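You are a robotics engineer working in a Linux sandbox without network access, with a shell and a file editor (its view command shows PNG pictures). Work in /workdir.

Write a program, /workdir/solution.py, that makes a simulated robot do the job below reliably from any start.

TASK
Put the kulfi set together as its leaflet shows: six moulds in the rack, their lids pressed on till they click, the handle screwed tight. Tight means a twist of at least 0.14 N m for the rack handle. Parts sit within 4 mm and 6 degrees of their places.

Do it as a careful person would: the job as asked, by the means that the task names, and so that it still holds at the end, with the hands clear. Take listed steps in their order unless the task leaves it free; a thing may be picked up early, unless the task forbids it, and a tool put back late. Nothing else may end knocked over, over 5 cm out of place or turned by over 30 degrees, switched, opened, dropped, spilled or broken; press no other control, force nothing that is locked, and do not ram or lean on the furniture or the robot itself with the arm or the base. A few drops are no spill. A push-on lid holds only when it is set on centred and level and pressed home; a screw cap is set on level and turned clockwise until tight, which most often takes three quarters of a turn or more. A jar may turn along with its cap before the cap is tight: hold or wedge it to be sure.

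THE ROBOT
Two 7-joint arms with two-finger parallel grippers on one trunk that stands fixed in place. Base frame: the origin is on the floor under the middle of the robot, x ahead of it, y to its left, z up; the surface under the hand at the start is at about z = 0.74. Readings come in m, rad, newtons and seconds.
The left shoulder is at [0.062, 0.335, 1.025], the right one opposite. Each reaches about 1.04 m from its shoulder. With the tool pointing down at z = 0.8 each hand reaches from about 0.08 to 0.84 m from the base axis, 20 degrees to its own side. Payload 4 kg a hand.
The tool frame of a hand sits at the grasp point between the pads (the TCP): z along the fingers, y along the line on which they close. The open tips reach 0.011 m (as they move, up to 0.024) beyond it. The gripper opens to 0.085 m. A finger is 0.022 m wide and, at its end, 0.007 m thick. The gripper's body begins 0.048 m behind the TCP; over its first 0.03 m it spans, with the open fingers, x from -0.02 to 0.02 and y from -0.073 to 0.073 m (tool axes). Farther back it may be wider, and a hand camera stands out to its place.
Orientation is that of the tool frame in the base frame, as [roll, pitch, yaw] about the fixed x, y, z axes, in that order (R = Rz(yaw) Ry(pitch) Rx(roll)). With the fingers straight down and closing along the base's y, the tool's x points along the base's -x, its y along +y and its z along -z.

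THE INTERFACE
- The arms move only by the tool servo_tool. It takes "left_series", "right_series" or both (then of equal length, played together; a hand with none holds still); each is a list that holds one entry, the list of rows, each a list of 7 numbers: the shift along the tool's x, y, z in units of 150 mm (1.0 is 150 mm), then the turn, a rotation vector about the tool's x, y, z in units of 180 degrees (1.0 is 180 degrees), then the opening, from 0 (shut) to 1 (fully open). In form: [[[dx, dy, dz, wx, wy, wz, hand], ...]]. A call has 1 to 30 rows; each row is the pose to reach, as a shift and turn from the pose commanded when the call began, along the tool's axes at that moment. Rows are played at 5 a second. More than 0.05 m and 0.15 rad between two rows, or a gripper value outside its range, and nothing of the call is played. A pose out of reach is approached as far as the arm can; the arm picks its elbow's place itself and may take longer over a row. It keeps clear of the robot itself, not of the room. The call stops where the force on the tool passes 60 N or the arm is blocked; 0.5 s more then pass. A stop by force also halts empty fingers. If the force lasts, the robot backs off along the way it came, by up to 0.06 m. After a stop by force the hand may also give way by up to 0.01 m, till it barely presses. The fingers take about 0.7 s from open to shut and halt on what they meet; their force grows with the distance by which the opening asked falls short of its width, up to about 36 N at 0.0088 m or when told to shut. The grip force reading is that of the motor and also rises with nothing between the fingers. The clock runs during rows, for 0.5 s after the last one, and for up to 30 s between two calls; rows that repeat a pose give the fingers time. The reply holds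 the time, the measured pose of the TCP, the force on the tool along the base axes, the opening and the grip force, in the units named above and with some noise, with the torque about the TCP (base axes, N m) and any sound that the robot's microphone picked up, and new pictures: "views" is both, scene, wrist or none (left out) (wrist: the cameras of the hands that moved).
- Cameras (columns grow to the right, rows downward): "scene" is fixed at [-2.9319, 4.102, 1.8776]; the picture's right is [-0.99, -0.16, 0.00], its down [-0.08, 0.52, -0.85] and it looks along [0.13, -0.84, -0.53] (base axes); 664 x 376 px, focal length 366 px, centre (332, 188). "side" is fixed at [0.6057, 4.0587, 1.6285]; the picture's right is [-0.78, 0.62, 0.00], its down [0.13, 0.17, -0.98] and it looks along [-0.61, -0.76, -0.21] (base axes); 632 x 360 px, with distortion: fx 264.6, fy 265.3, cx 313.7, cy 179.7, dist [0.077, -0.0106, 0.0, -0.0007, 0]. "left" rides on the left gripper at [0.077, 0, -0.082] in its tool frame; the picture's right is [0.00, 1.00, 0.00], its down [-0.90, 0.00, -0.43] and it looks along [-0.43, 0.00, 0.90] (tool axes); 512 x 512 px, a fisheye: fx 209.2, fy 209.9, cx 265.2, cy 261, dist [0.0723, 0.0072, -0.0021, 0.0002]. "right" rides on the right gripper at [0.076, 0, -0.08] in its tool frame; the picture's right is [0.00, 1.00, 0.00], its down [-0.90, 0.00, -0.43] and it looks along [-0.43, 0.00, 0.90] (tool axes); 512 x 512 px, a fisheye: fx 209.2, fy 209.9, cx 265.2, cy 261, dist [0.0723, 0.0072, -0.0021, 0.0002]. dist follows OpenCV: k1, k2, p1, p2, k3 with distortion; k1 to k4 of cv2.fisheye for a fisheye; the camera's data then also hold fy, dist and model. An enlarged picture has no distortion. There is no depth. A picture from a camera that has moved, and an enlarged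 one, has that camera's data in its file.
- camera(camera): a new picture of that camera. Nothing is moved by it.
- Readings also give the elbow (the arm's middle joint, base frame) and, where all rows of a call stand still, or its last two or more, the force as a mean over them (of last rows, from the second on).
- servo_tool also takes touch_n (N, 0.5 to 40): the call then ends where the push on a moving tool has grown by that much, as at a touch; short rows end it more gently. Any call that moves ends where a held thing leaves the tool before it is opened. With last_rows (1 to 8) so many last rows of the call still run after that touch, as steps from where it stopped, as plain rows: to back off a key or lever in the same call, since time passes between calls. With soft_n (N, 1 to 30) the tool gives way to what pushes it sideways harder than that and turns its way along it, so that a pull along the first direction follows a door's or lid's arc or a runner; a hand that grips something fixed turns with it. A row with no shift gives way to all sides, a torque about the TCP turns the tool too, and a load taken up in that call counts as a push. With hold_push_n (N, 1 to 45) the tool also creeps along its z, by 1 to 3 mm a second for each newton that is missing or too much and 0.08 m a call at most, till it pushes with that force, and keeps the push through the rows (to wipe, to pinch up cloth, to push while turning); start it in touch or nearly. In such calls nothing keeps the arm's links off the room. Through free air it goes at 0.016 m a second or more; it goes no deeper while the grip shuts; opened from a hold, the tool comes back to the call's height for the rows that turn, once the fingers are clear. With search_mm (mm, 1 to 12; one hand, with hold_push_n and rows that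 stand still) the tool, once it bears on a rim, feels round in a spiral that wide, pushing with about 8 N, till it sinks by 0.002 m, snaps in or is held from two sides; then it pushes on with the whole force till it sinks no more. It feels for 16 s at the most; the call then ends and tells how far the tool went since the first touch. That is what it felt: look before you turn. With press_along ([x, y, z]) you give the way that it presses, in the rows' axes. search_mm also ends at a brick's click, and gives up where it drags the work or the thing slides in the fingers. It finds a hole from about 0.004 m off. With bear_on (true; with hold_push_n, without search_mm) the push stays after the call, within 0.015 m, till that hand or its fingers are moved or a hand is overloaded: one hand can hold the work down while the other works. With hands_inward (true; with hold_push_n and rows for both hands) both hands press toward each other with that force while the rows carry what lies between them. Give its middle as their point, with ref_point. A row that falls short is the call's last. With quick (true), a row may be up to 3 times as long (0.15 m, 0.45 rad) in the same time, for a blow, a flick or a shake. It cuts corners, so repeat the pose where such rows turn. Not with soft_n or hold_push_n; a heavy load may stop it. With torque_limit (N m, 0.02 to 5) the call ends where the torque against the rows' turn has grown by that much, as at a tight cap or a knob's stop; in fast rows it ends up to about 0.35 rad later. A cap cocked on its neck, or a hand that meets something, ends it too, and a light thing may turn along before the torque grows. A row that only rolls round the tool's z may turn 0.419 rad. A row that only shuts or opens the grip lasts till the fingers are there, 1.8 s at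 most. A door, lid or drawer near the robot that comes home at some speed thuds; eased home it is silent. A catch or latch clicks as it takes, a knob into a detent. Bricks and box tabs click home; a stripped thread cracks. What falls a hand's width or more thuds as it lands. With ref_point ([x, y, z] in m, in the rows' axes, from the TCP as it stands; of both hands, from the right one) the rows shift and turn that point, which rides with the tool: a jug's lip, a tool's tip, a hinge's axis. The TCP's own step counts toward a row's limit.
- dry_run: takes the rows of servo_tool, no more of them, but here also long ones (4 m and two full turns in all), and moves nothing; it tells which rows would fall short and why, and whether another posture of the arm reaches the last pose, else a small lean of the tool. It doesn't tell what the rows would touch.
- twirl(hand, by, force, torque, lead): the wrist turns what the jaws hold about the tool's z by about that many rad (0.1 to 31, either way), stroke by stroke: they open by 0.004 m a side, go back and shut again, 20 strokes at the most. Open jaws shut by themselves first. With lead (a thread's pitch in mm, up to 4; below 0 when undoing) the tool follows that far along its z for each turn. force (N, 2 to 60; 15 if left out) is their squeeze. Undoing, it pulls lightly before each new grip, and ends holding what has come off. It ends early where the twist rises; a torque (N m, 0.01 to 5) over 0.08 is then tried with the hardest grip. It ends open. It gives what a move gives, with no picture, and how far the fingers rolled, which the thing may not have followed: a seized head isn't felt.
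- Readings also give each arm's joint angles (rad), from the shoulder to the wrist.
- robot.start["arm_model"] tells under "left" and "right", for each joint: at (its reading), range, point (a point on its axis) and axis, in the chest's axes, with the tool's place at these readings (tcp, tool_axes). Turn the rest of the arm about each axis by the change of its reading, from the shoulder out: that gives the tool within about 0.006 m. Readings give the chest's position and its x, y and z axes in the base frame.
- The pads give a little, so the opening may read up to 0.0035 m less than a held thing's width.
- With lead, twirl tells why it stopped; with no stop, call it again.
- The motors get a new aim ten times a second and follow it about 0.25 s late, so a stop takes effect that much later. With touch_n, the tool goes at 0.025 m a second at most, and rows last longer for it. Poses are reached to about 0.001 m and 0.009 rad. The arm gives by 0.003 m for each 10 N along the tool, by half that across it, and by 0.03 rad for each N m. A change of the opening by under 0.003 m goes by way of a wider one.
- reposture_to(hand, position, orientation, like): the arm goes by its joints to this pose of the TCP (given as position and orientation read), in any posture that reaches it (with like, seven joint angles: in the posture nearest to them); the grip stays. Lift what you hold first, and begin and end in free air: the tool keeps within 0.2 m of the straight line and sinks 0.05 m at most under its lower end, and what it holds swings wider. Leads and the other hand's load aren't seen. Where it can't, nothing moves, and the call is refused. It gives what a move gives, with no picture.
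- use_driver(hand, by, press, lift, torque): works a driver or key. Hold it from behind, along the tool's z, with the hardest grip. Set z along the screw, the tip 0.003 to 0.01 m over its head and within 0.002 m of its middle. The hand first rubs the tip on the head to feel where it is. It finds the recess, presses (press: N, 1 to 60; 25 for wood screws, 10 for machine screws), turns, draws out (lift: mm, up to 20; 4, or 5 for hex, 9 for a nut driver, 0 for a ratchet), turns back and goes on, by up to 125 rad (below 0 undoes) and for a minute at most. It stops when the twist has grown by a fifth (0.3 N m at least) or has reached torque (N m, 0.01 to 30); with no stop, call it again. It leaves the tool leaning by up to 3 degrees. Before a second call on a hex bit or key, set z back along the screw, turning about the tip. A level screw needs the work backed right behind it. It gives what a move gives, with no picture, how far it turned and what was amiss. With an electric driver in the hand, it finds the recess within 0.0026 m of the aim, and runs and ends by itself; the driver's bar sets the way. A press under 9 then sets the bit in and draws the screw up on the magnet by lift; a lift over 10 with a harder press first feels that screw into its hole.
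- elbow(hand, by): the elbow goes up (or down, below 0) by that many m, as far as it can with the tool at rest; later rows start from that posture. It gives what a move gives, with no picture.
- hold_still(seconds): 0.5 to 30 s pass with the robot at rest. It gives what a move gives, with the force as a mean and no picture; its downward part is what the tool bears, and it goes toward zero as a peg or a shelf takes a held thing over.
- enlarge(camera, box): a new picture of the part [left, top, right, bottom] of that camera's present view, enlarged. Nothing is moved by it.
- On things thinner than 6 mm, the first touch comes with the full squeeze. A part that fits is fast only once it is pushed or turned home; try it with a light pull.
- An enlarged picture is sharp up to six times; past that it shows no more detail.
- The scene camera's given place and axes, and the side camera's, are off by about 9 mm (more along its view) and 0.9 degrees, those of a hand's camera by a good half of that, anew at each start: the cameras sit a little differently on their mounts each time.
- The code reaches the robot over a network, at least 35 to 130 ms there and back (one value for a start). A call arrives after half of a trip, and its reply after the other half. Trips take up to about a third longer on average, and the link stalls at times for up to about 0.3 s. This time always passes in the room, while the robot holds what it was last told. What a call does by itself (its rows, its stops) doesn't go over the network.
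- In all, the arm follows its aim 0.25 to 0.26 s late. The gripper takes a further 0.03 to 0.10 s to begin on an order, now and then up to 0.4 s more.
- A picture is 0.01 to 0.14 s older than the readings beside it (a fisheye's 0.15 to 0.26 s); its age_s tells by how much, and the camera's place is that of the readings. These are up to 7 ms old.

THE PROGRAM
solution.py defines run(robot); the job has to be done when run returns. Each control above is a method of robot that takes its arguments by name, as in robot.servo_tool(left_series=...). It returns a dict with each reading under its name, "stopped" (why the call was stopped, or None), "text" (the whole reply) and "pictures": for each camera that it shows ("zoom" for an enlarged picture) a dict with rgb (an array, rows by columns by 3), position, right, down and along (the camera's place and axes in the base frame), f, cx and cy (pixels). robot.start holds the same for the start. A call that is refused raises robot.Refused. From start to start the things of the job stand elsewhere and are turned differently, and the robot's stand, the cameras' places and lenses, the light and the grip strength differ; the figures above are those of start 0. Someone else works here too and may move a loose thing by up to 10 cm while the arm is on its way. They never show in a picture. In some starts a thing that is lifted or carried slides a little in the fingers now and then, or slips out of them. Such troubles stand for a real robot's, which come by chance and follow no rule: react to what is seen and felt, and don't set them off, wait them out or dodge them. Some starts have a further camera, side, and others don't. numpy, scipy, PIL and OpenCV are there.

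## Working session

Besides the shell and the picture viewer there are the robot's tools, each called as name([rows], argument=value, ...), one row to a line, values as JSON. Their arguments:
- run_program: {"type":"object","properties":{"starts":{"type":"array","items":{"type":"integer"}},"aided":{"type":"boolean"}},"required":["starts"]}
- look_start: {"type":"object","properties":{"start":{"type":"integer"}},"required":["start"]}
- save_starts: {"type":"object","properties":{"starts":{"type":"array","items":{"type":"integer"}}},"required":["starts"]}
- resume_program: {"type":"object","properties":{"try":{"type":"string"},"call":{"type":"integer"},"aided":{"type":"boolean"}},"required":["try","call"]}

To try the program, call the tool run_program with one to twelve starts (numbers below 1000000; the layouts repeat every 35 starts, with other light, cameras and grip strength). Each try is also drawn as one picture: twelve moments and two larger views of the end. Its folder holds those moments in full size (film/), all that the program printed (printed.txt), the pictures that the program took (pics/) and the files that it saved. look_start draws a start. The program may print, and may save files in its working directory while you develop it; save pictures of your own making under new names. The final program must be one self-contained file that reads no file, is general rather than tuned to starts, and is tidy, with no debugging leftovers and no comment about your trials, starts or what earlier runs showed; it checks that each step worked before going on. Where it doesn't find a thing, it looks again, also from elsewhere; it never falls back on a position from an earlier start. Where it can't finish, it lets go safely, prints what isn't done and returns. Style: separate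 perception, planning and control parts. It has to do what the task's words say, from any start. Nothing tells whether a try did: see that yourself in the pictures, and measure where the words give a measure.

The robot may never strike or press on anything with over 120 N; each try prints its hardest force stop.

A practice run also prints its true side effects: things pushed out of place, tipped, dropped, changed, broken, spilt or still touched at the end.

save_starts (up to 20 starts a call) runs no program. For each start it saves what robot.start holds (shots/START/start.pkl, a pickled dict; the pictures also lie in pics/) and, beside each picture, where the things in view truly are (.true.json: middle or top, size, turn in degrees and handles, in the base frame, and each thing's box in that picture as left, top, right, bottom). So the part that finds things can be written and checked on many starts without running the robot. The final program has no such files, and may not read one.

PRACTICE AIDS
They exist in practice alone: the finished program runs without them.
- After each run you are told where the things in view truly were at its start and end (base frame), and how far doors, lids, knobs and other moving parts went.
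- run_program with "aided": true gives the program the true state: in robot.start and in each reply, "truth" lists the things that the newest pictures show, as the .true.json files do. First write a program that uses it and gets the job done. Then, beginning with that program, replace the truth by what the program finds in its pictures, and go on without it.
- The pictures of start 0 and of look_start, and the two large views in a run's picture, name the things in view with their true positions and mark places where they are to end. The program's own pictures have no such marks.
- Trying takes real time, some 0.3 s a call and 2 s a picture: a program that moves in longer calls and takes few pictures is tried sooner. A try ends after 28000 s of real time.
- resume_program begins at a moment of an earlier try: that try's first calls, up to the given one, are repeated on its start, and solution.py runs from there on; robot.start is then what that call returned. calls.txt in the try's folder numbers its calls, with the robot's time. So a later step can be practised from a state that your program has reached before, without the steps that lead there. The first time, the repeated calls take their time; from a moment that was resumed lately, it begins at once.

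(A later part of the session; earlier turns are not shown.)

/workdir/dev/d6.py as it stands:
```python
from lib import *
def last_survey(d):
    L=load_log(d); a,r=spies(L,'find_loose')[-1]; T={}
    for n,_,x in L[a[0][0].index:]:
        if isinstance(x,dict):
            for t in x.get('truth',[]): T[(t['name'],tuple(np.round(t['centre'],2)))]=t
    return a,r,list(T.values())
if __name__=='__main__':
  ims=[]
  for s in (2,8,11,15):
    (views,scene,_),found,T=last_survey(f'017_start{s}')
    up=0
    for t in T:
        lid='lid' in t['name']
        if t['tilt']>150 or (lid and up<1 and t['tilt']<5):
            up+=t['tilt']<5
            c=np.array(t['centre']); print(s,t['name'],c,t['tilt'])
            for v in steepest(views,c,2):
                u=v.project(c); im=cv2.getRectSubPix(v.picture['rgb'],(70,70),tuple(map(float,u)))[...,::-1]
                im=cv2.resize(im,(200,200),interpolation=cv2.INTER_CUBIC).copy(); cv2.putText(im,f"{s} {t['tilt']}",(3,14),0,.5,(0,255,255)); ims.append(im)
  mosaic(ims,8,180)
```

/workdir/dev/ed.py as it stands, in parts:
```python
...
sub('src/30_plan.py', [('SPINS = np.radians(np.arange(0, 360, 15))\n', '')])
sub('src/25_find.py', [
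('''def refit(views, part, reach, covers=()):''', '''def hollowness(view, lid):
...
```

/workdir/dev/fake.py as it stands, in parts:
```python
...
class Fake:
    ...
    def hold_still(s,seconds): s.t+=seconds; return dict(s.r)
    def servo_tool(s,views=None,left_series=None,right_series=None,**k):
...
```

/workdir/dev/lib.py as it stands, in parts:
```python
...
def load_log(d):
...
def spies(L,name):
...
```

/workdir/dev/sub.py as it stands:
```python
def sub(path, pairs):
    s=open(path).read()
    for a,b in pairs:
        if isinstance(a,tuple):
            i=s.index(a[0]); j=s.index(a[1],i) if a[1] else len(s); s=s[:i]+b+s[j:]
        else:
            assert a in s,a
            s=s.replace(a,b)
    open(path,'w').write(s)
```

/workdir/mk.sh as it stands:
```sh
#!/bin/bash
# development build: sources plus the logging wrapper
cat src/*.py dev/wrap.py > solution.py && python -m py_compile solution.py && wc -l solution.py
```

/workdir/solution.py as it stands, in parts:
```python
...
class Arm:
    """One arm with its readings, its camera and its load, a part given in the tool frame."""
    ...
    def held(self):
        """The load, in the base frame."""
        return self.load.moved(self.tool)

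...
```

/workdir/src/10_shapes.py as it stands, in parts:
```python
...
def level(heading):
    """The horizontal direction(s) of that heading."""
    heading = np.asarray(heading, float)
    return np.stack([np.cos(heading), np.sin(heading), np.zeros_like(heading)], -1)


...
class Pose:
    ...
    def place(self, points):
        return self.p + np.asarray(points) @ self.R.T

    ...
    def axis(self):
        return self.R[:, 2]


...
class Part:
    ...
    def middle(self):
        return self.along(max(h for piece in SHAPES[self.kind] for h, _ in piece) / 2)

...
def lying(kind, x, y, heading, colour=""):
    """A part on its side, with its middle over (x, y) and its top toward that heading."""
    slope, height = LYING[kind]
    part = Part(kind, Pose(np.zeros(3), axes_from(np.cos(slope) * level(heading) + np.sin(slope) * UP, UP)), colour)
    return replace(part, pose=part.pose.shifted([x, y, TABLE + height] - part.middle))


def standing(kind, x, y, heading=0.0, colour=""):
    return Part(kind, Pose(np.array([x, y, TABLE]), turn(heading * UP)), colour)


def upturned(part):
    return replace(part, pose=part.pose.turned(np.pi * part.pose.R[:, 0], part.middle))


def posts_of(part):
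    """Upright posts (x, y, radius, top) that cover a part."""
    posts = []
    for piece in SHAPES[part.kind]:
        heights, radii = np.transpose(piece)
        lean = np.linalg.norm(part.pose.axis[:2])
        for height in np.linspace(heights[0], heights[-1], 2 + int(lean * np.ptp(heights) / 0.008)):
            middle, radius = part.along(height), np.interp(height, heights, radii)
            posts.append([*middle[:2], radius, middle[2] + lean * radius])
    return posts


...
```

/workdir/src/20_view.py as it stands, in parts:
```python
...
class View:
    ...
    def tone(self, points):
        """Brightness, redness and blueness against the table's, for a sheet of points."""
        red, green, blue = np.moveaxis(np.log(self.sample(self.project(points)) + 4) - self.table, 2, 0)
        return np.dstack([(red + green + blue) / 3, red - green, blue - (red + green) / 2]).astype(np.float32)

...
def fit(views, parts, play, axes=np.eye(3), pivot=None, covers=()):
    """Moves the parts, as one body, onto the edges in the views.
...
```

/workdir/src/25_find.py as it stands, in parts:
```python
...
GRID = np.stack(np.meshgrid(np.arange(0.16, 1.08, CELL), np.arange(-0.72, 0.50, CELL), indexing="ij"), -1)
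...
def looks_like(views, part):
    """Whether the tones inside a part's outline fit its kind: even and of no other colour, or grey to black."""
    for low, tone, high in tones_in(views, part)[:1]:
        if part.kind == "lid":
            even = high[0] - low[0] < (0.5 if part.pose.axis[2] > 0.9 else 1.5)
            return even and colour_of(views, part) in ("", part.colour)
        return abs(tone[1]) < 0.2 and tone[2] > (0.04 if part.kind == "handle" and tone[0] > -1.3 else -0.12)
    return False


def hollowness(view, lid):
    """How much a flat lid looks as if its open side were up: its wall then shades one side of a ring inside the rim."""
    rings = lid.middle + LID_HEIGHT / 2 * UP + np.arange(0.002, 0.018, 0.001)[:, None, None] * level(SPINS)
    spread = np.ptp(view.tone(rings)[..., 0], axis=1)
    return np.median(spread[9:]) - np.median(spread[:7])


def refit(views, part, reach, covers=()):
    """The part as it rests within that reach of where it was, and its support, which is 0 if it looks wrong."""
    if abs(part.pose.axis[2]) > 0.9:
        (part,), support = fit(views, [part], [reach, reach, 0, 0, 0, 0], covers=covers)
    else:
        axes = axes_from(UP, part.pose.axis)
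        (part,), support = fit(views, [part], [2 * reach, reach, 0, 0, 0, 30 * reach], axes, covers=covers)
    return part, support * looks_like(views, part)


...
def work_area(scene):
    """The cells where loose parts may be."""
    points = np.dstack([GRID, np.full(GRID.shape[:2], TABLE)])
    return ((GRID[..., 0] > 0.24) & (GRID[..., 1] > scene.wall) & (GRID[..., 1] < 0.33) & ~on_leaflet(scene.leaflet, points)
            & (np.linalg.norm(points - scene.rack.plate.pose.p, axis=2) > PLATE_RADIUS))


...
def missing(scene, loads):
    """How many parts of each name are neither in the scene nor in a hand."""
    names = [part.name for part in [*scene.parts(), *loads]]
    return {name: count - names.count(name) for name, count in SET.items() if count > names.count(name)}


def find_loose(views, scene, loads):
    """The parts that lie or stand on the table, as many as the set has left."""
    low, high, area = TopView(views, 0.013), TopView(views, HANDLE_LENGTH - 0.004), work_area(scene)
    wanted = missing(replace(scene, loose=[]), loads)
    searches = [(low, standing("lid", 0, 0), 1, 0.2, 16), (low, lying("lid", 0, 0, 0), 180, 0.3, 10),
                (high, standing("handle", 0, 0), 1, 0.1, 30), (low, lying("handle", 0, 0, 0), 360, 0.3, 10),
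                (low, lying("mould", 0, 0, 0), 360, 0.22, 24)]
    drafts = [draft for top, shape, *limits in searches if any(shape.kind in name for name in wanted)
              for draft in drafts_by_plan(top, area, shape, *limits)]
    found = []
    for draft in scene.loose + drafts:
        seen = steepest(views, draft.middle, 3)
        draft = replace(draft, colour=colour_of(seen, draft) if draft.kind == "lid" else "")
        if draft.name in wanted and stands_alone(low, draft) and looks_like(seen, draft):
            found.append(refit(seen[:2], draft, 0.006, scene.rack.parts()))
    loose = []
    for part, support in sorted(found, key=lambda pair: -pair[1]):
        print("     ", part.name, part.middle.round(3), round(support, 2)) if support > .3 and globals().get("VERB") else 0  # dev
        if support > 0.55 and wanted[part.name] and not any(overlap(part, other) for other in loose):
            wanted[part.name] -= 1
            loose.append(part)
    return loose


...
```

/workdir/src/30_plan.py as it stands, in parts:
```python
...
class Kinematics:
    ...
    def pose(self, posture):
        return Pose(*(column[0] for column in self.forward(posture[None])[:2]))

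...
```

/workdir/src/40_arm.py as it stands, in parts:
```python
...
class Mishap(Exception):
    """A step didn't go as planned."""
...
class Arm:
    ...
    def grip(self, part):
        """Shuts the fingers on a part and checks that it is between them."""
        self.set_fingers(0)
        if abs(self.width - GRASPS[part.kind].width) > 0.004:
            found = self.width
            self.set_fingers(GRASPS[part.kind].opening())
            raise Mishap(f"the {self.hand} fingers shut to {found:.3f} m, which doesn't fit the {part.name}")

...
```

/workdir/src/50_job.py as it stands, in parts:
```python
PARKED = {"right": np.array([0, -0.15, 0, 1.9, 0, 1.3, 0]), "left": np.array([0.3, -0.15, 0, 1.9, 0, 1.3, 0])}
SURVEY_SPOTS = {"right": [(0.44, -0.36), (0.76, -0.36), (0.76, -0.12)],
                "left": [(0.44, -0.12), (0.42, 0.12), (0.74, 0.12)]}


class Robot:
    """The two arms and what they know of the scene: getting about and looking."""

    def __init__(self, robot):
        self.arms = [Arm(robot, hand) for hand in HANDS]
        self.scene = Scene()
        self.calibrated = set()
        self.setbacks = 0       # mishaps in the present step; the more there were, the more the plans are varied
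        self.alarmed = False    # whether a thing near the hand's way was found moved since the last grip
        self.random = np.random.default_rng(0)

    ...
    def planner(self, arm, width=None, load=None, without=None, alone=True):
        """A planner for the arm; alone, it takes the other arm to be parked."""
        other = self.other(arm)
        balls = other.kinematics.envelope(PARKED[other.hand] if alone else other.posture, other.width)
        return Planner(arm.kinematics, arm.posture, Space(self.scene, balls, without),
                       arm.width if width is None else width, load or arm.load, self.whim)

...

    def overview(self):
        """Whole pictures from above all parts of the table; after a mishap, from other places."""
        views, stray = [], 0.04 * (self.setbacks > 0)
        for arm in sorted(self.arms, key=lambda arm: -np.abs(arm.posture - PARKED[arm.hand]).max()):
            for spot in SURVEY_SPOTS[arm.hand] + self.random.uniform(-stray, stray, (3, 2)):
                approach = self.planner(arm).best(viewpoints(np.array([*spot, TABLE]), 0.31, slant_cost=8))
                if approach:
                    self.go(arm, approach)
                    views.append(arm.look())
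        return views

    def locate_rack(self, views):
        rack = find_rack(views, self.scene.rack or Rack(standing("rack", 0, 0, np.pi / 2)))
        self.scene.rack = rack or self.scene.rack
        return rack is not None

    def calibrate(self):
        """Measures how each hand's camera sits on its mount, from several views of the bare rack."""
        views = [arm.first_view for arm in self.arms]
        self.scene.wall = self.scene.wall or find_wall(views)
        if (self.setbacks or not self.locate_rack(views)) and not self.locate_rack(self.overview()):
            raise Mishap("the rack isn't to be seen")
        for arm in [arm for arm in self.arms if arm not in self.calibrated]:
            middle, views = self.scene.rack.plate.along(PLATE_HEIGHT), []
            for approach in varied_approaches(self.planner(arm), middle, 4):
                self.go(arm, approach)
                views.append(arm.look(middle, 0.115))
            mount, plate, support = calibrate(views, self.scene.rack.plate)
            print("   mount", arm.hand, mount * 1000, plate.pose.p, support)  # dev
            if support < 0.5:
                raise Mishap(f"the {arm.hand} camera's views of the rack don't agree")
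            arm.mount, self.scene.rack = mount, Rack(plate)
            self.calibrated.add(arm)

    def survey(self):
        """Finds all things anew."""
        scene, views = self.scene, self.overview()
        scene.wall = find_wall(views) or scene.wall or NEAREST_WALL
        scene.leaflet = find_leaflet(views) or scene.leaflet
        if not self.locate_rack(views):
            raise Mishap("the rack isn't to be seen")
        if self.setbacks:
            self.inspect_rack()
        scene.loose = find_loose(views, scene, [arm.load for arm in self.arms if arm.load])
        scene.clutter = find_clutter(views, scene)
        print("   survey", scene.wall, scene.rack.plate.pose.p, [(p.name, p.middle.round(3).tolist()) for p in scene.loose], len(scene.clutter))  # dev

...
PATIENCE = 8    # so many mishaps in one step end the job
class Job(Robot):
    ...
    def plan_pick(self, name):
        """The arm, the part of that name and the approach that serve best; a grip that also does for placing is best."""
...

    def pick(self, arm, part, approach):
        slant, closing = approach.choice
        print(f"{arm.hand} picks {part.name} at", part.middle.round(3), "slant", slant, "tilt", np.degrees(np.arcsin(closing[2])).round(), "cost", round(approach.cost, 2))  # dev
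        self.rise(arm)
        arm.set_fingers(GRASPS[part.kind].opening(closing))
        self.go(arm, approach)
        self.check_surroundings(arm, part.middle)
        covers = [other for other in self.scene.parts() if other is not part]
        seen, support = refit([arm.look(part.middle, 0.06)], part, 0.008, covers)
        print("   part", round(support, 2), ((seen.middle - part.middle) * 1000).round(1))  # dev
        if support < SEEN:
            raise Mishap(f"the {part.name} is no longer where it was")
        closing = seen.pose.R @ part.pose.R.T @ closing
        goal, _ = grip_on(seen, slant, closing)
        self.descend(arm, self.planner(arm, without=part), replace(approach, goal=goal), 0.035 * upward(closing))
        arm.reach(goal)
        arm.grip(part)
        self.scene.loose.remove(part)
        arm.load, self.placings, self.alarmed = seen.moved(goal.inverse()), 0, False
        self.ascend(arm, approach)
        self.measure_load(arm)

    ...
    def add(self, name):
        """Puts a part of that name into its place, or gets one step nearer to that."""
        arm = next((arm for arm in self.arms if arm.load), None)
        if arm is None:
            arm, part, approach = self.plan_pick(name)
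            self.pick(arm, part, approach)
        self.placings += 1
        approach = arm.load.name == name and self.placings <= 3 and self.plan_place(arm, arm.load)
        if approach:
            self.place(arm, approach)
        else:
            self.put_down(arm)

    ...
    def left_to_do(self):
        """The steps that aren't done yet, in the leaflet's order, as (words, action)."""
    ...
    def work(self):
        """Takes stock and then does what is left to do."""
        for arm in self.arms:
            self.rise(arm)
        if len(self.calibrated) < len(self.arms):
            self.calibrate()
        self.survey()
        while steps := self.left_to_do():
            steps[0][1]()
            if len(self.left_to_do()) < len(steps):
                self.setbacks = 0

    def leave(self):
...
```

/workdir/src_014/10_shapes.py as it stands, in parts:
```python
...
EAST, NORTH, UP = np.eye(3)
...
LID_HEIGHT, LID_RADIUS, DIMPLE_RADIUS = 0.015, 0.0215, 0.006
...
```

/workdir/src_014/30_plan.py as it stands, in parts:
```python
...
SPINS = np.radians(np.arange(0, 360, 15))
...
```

View /workdir/dev/a.png

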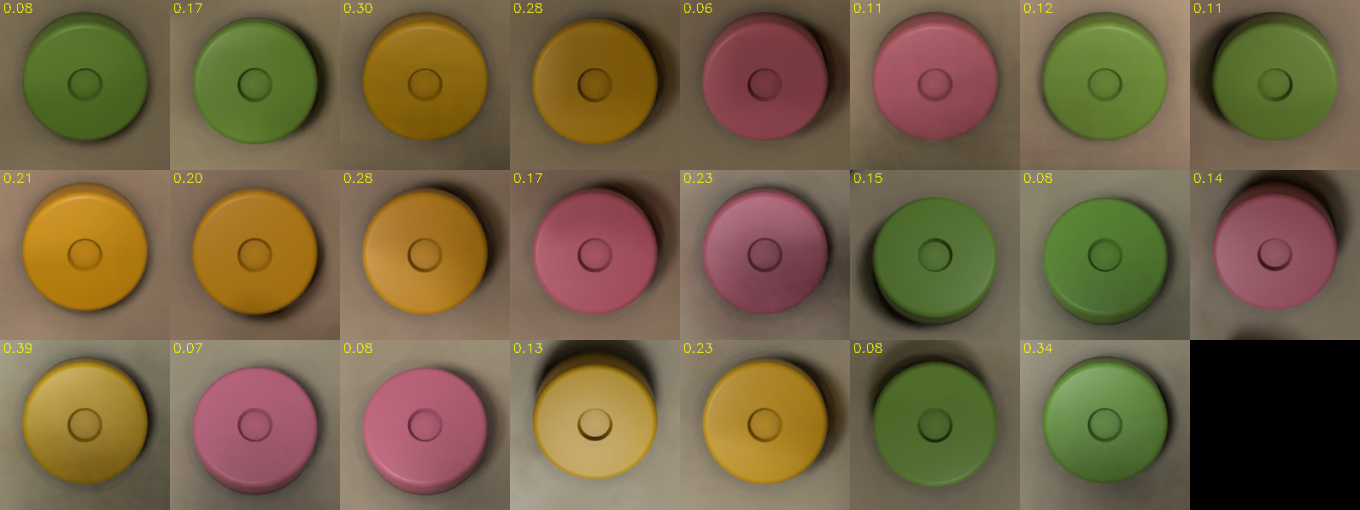

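```bash
cd /workdir && cat dev/d7.py; python - <<'EOF'
import sys; sys.path.insert(0,'dev')
from sub import sub
sub('src/25_find.py', [
(('def hollowness', 'def refit(views'), '''def shows_hollow(view, lid):
    """Whether a flat lid has its open side up. Its wall then makes edges inside the rim; its top has but a dimple."""
    spokes = lid.middle + LID_HEIGHT / 2 * UP + level(SPINS)[:, None] * np.arange(0.002, 0.018, 0.001)[:, None]
    tones = view.tone(spokes)[..., 0]
    return np.median(np.ptp(tones[:, 9:], axis=1) - np.ptp(tones[:, :7], axis=1))


'''),
])
EOF
cat > dev/g1.py <<'EOF'
from lib import *
for d in ['016_start1','016_start4','016_start7','016_start19','017_start2','017_start8','017_start11','017_start15']:
    L=load_log(d); close=[]; far=[]
    for (views,part,*_),(res,sup) in spies(L,'refit'):
        if res.kind=='lid' and res.pose.axis[2]>0.9 and sup>0.55:
            if 'dist' not in views[0].picture: close.append(shows_hollow(views[0],res))
            else: far.append([round(float(shows_hollow(v,res)),2) for v in views])
    print(d,'close',np.round(sorted(close),2),'far',sorted(far,key=max)[-5:])
EOF
cd dev && python g1.py; python d6.py
```

```text
from d6 import *
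R=np.arange(0.001,0.0215,0.0015)
def profile(v,p):
    pts=p.along(LID_HEIGHT)+R[:,None,None]*level(np.arange(24)*np.pi/12)
    t=v.tone(pts)[...,0]; return t-np.median(t[5:8])
def hollow(v,p):
    pts=p.along(LID_HEIGHT)+np.arange(0.002,0.018,0.001)[:,None,None]*level(np.arange(24)*np.pi/12)
    t=v.tone(pts)[...,0]
    rough=lambda t: np.median(np.abs(t-np.linspace(t[0],t[-1],len(t))).max(0)+.3*np.ptp(t,axis=0))
    return (np.median(np.ptp(t[9:],axis=0))-np.median(np.ptp(t[:7],axis=0)))
A=[];B=[]
for s in (2,8,11,15):
    (views,scene,_),found,T=last_survey(f'017_start{s}')
    for p in found:
        if p.kind!='lid': continue
        t=min([t for t in T if 'lid' in t['name']],key=lambda t:np.linalg.norm(t['centre']-p.middle))
        h=[hollow(v,p) for v in steepest(views,p.middle,2)]
        (A if t['tilt']>90 else B).append(h[0])
        if t['tilt']>90: print(s,p.name,np.round(h,2))
print(np.sort(B).round(2))
C=[];D=[]
for d in ('016_start1','016_start4','016_start7','016_start19','017_start2','017_start8','017_start11','017_start15'):
    for a,r in spies(load_log(d),'refit'):
        if a[1].kind=='lid' and r[1]>.6 and a[1].pose.axis[2]>.9 and (d<'017' or len(a[0])==1): (C if 'dist' not in a[0][0].picture else D).append(hollow(a[0][0],r[0]))
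print(len(C),np.sort(C)[-8:].round(2),len(D),np.sort(D)[-8:].round(2))
016_start1 close [-0.31 -0.28 -0.22 -0.2  -0.17 -0.15] far [[-0.03, -0.01], [-0.04, -0.01], [-0.04, -0.01], [0.0, -0.0], [0.0, -0.0]]
016_start4 close [-0.41 -0.27 -0.23 -0.22 -0.2  -0.15] far [[-0.07, -0.03], [-0.13, -0.01], [-0.01, -0.05], [-0.04, -0.0], [0.02, -0.01]]
016_start7 close [-0.33 -0.29 -0.27 -0.26 -0.25 -0.23 -0.17] far [[-0.03, -0.06], [-0.05, -0.02], [-0.05, -0.02], [-0.07, -0.01], [0.0, -0.02]]
016_start19 close [-0.39 -0.33 -0.29 -0.26 -0.25 -0.24 -0.17] far [[-0.12, -0.05], [-0.05, -0.06], [-0.12, -0.05], [-0.06, -0.03], [-0.02, -0.03]]
017_start2 close [-0.29 -0.29 -0.19 -0.17 -0.16] far [[-0.14, -0.03], [-0.03, -0.06], [-0.01, -0.07], [-0.03, 0.02], [-0.01, 0.05]]
017_start8 close [-0.37 -0.3  -0.27 -0.25] far [[-0.08, -0.01], [-0.01, -0.06], [-0.01, -0.06], [0.16, 0.13], [0.21, 0.14]]
017_start11 close [-0.36 -0.33 -0.3  -0.28 -0.26 -0.18] far [[-0.15, -0.05], [-0.1, -0.05], [-0.06, -0.05], [-0.1, -0.01], [0.41, 0.27]]
017_start15 close [-0.42 -0.34 -0.31 -0.28 -0.21 -0.17] far [[-0.04, -0.08], [0.0, -0.01], [0.16, 0.1], [0.21, 0.1], [0.33]]
2 kulfi mould [0.609 0.072 0.783] 180
2 green mould lid [ 0.789 -0.054  0.747] 0
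8 kulfi mould [ 0.497 -0.459  0.783] 180
8 green mould lid [0.384 0.24  0.747] 180
8 yellow mould lid [ 0.674 -0.454  0.747] 0
8 green mould lid [ 0.534 -0.07   0.747] 180
8 pink mould lid [ 0.752 -0.304  0.747] 180
11 green mould lid [0.842 0.142 0.747] 0
11 yellow mould lid [ 0.782 -0.458  0.747] 180
15 green mould lid [0.779 0.108 0.747] 0
15 pink mould lid [0.567 0.031 0.747] 180
15 yellow mould lid [ 0.235 -0.024  0.747] 180
15 pink mould lid [ 0.411 -0.161  0.747] 180
```

View /workdir/dev/a.png

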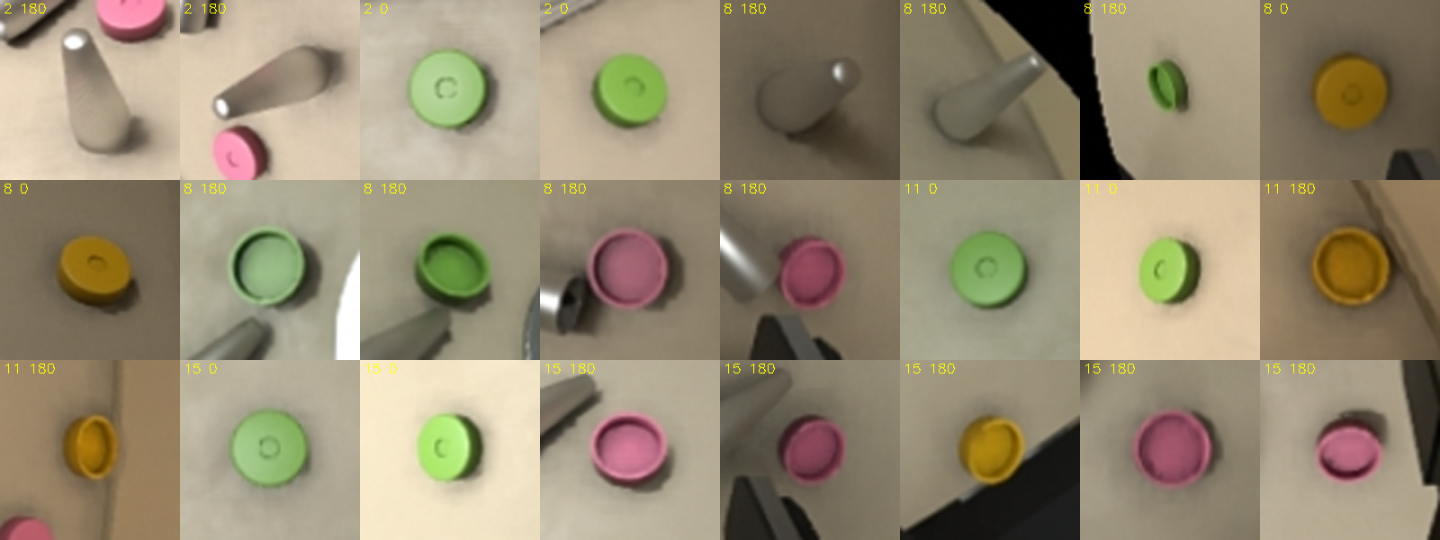

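```bash
cd /workdir && cat > dev/ed.py <<'EOF'
from sub import sub
sub('src/10_shapes.py', [
('''        for height in np.linspace(heights[0], heights[-1], 2 + int(lean * np.ptp(heights) / 0.008)):''',
 '''        count = 2 + int(max(lean, -part.pose.axis[2]) * np.ptp(heights) / 0.008)
        for height in np.linspace(heights[0], heights[-1], count):'''),
])
sub('src/25_find.py', [
('''    return np.median(np.ptp(tones[:, 9:], axis=1) - np.ptp(tones[:, :7], axis=1))''',
 '''    return np.median(np.ptp(tones[:, 9:], axis=1) - np.ptp(tones[:, :7], axis=1)) > 0.06'''),
('''        (part,), support = fit(views, [part], [reach, reach, 0, 0, 0, 0], covers=covers)
''', '''        (part,), support = fit(views, [part], [reach, reach, 0, 0, 0, 0], covers=covers)
        if part.kind == "lid" and support and shows_hollow(views[0], part) != (part.pose.axis[2] < 0):
            part = upturned(part)
'''),
('''(GRID[..., 0] > 0.24) & (GRID[..., 1] > scene.wall) & (GRID[..., 1] < 0.33)''', '''(GRID[..., 0] > 0.19) & (GRID[..., 1] > scene.wall) & (GRID[..., 1] < 0.43)'''),
('''                (low, lying("mould", 0, 0, 0), 360, 0.22, 24)]''',
 '''                (low, lying("mould", 0, 0, 0), 360, 0.22, 24), (low, upturned(standing("mould", 0, 0)), 1, 0.2, 24)]'''),
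('''even = high[0] - low[0] < (0.5 if part.pose.axis[2] > 0.9 else 1.5)''', '''even = high[0] - low[0] < (0.5 if part.pose.axis[2] > 0.9 else 1.5)'''),
])
sub('src/50_job.py', [
(('SURVEY_SPOTS = ', '\n\nclass Robot'), '''SURVEY_SPOTS = {"right": [(0.44, -0.36), (0.76, -0.36), (0.76, -0.12)],
                "left": [(0.44, -0.12), (0.42, 0.12), (0.74, 0.12)]}
FURTHER_SPOTS = {"right": [(0.28, -0.36), (0.6, -0.25), (0.9, -0.42)],
                 "left": [(0.28, -0.03), (0.35, 0.3), (0.62, 0.3), (0.88, 0.18), (0.6, 0.0)]}
'''),
('''    def overview(self):
        """Whole pictures from above all parts of the table; after a mishap, from other places."""''',
 '''    def overview(self, spots):
        """Whole pictures from above these spots of the table; after a mishap, from a little beside them."""'''),
('''            for spot in SURVEY_SPOTS[arm.hand] + self.random.uniform(-stray, stray, (3, 2)):''',
 '''            for spot in self.random.uniform(np.subtract(spots[arm.hand], stray), np.add(spots[arm.hand], stray)):'''),
('self.locate_rack(self.overview())', 'self.locate_rack(self.overview(SURVEY_SPOTS))'),
('scene, views = self.scene, self.overview()', 'scene, views = self.scene, self.overview(SURVEY_SPOTS)'),
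('''        scene.loose = find_loose(views, scene, [arm.load for arm in self.arms if arm.load])
''', '''        loads = [arm.load for arm in self.arms if arm.load]
        scene.loose = find_loose(views, scene, loads)
        if missing(scene, loads) or self.setbacks > 2:
            print("   further", missing(scene, loads))  # dev
            views += self.overview(FURTHER_SPOTS)
            scene.loose = find_loose(views, scene, loads)
'''),
('''    def pick(self, arm, part, approach):
''', '''    def pick(self, arm, part, approach):
        """Picks the part up, unless a close look shows it the other way up, which needs a new plan."""
'''),
('''        closing = seen.pose.R @ part.pose.R.T @ closing
''', '''        self.scene.loose[self.scene.loose.index(part)] = seen
        if seen.pose.axis @ part.pose.axis < 0:
            return
        closing = seen.pose.R @ part.pose.R.T @ closing
'''),
('self.planner(arm, without=part), replace(approach, goal=goal)', 'self.planner(arm, without=seen), replace(approach, goal=goal)'),
('''        arm.grip(part)
        self.scene.loose.remove(part)
''', '''        arm.grip(seen)
        self.scene.loose.remove(seen)
'''),
('''        """Puts a part of that name into its place, or gets one step nearer to that."""
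        arm = next((arm for arm in self.arms if arm.load), None)
        if arm is None:
            arm, part, approach = self.plan_pick(name)
            self.pick(arm, part, approach)
''', '''        """Gets a part of that name one move nearer to its place."""
        arm = next((arm for arm in self.arms if arm.load), None)
        if arm is None:
            return self.pick(*self.plan_pick(name))
'''),
('''        while steps := self.left_to_do():
            steps[0][1]()
            if len(self.left_to_do()) < len(steps):
                self.setbacks = 0
''', '''        moves = 0
        while steps := self.left_to_do():
            words, action = steps[0]
            action()
            moves += 1
            if len(self.left_to_do()) < len(steps):
                self.setbacks, moves = 0, 0
            elif moves > 2 * PATIENCE:
                raise Mishap(f"the tries to {words} lead nowhere")
'''),
])
EOF
PYTHONPATH=dev python dev/ed.py && ./mk.sh && cat > dev/g3.py <<'EOF'
from d6 import *
for d in ['017_start2','017_start8','017_start11','017_start15','016_start1','016_start4','016_start7','016_start19']:
    t0=time.time()
    L=load_log(d)
    for k,((views,scene,loads),old) in enumerate(spies(L,'find_loose')):
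        new=find_loose(views,scene,loads)
        def only(A,B): return [(p.name,p.middle.round(3).tolist(),round(p.pose.axis[2],1)) for p in A if not any(q.name==p.name and np.linalg.norm(q.middle-p.middle)<0.006 and q.pose.axis@p.pose.axis>0.8 for q in B)]
        print(d,k,len(old),len(new),'gone',only(old,new),'new',only(new,old),'missing',missing(replace(scene,loose=new),loads))
EOF
cd dev && python g3.py
```

```text
1894 solution.py
017_start2 0 13 13 gone [] new [] missing {}
017_start2 1 12 13 gone [] new [('mould', [0.61, 0.071, 0.783], np.float64(-1.0))] missing {}
017_start8 0 13 13 gone [] new [] missing {}
017_start8 1 11 12 gone [('pink lid', [0.752, -0.303, 0.747], np.float64(1.0)), ('green lid', [0.533, -0.07, 0.747], np.float64(1.0))] new [('mould', [0.496, -0.459, 0.783], np.float64(-1.0)), ('pink lid', [0.752, -0.303, 0.747], np.float64(-1.0)), ('green lid', [0.533, -0.07, 0.747], np.float64(-1.0))] missing {'green lid': 1}
017_start11 0 13 13 gone [] new [] missing {}
017_start11 1 12 12 gone [('yellow lid', [0.784, -0.459, 0.747], np.float64(1.0))] new [('yellow lid', [0.784, -0.459, 0.747], np.float64(-1.0))] missing {'mould': 1}
017_start15 0 13 13 gone [] new [] missing {}
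017_start15 1 12 13 gone [('yellow lid', [0.235, -0.025, 0.747], np.float64(1.0)), ('pink lid', [0.411, -0.162, 0.747], np.float64(1.0)), ('pink lid', [0.566, 0.032, 0.747], np.float64(1.0))] new [('yellow lid', [0.235, -0.025, 0.747], np.float64(-1.0)), ('mould', [0.58, 0.404, 0.752], np.float64(0.1)), ('pink lid', [0.411, -0.162, 0.747], np.float64(-1.0)), ('pink lid', [0.566, 0.032, 0.747], np.float64(-1.0))] missing {}
016_start1 0 13 13 gone [] new [] missing {}
016_start1 1 7 7 gone [] new [] missing {}
016_start4 0 13 13 gone [] new [] missing {}
016_start7 0 13 13 gone [] new [] missing {}
016_start7 1 4 4 gone [] new [] missing {}
016_start7 2 1 1 gone [] new [] missing {}
016_start7 3 1 1 gone [] new [] missing {}
016_start7 4 1 1 gone [] new [] missing {}
016_start7 5 1 1 gone [] new [] missing {}
016_start7 6 1 1 gone [] new [] missing {}
016_start7 7 1 1 gone [] new [] missing {}
016_start19 0 13 13 gone [] new [] missing {}
016_start19 1 5 5 gone [] new [] missing {}
```

```bash
cd /workdir && cat > dev/chaos.py <<'EOF'


# ---- development only: lets a few loads fall, to test the recovery
_swing, _chaos = Arm.swing, {}
def swing(self, posture):
    if not _chaos:
        rnd = _chaos['rnd'] = np.random.default_rng(int(self.robot.start['left_position'][0] * 1e4))
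        _chaos.update(mould=rnd.integers(1, 7), lid=rnd.integers(1, 7), handle=rnd.integers(1, 3))
        globals()['OFFSET'] = 0.0022 * level(rnd.uniform(0, 6.3))
    if self.load and self.load is not _chaos.get('last') and time_of(self) > _chaos.get('t', 0):
        _chaos['last'], _chaos['t'] = self.load, time_of(self) + 15
        _chaos[self.load.kind] -= 1
        if _chaos[self.load.kind] == 0:
            _swing(self, self.posture + _chaos['rnd'].uniform(0.1, 1) * (posture - self.posture))
            print('CHAOS drops', self.load.name, self.held().middle.round(3))
            row = [0.0] * 6
            self.robot.servo_tool(**{self.hand + '_series': [[row + [min(1, (self.width + 0.012) / 0.085)]] * 3 + [row + [0.0]] * 3]}, views='none')
    _swing(self, posture)
def time_of(arm): return arm.robot.hold_still(seconds=0.5)['t']
Arm.swing = swing
EOF
cat src/*.py dev/wrap.py dev/chaos.py > solution.py && python -m py_compile solution.py
```

```text
(no output)
```

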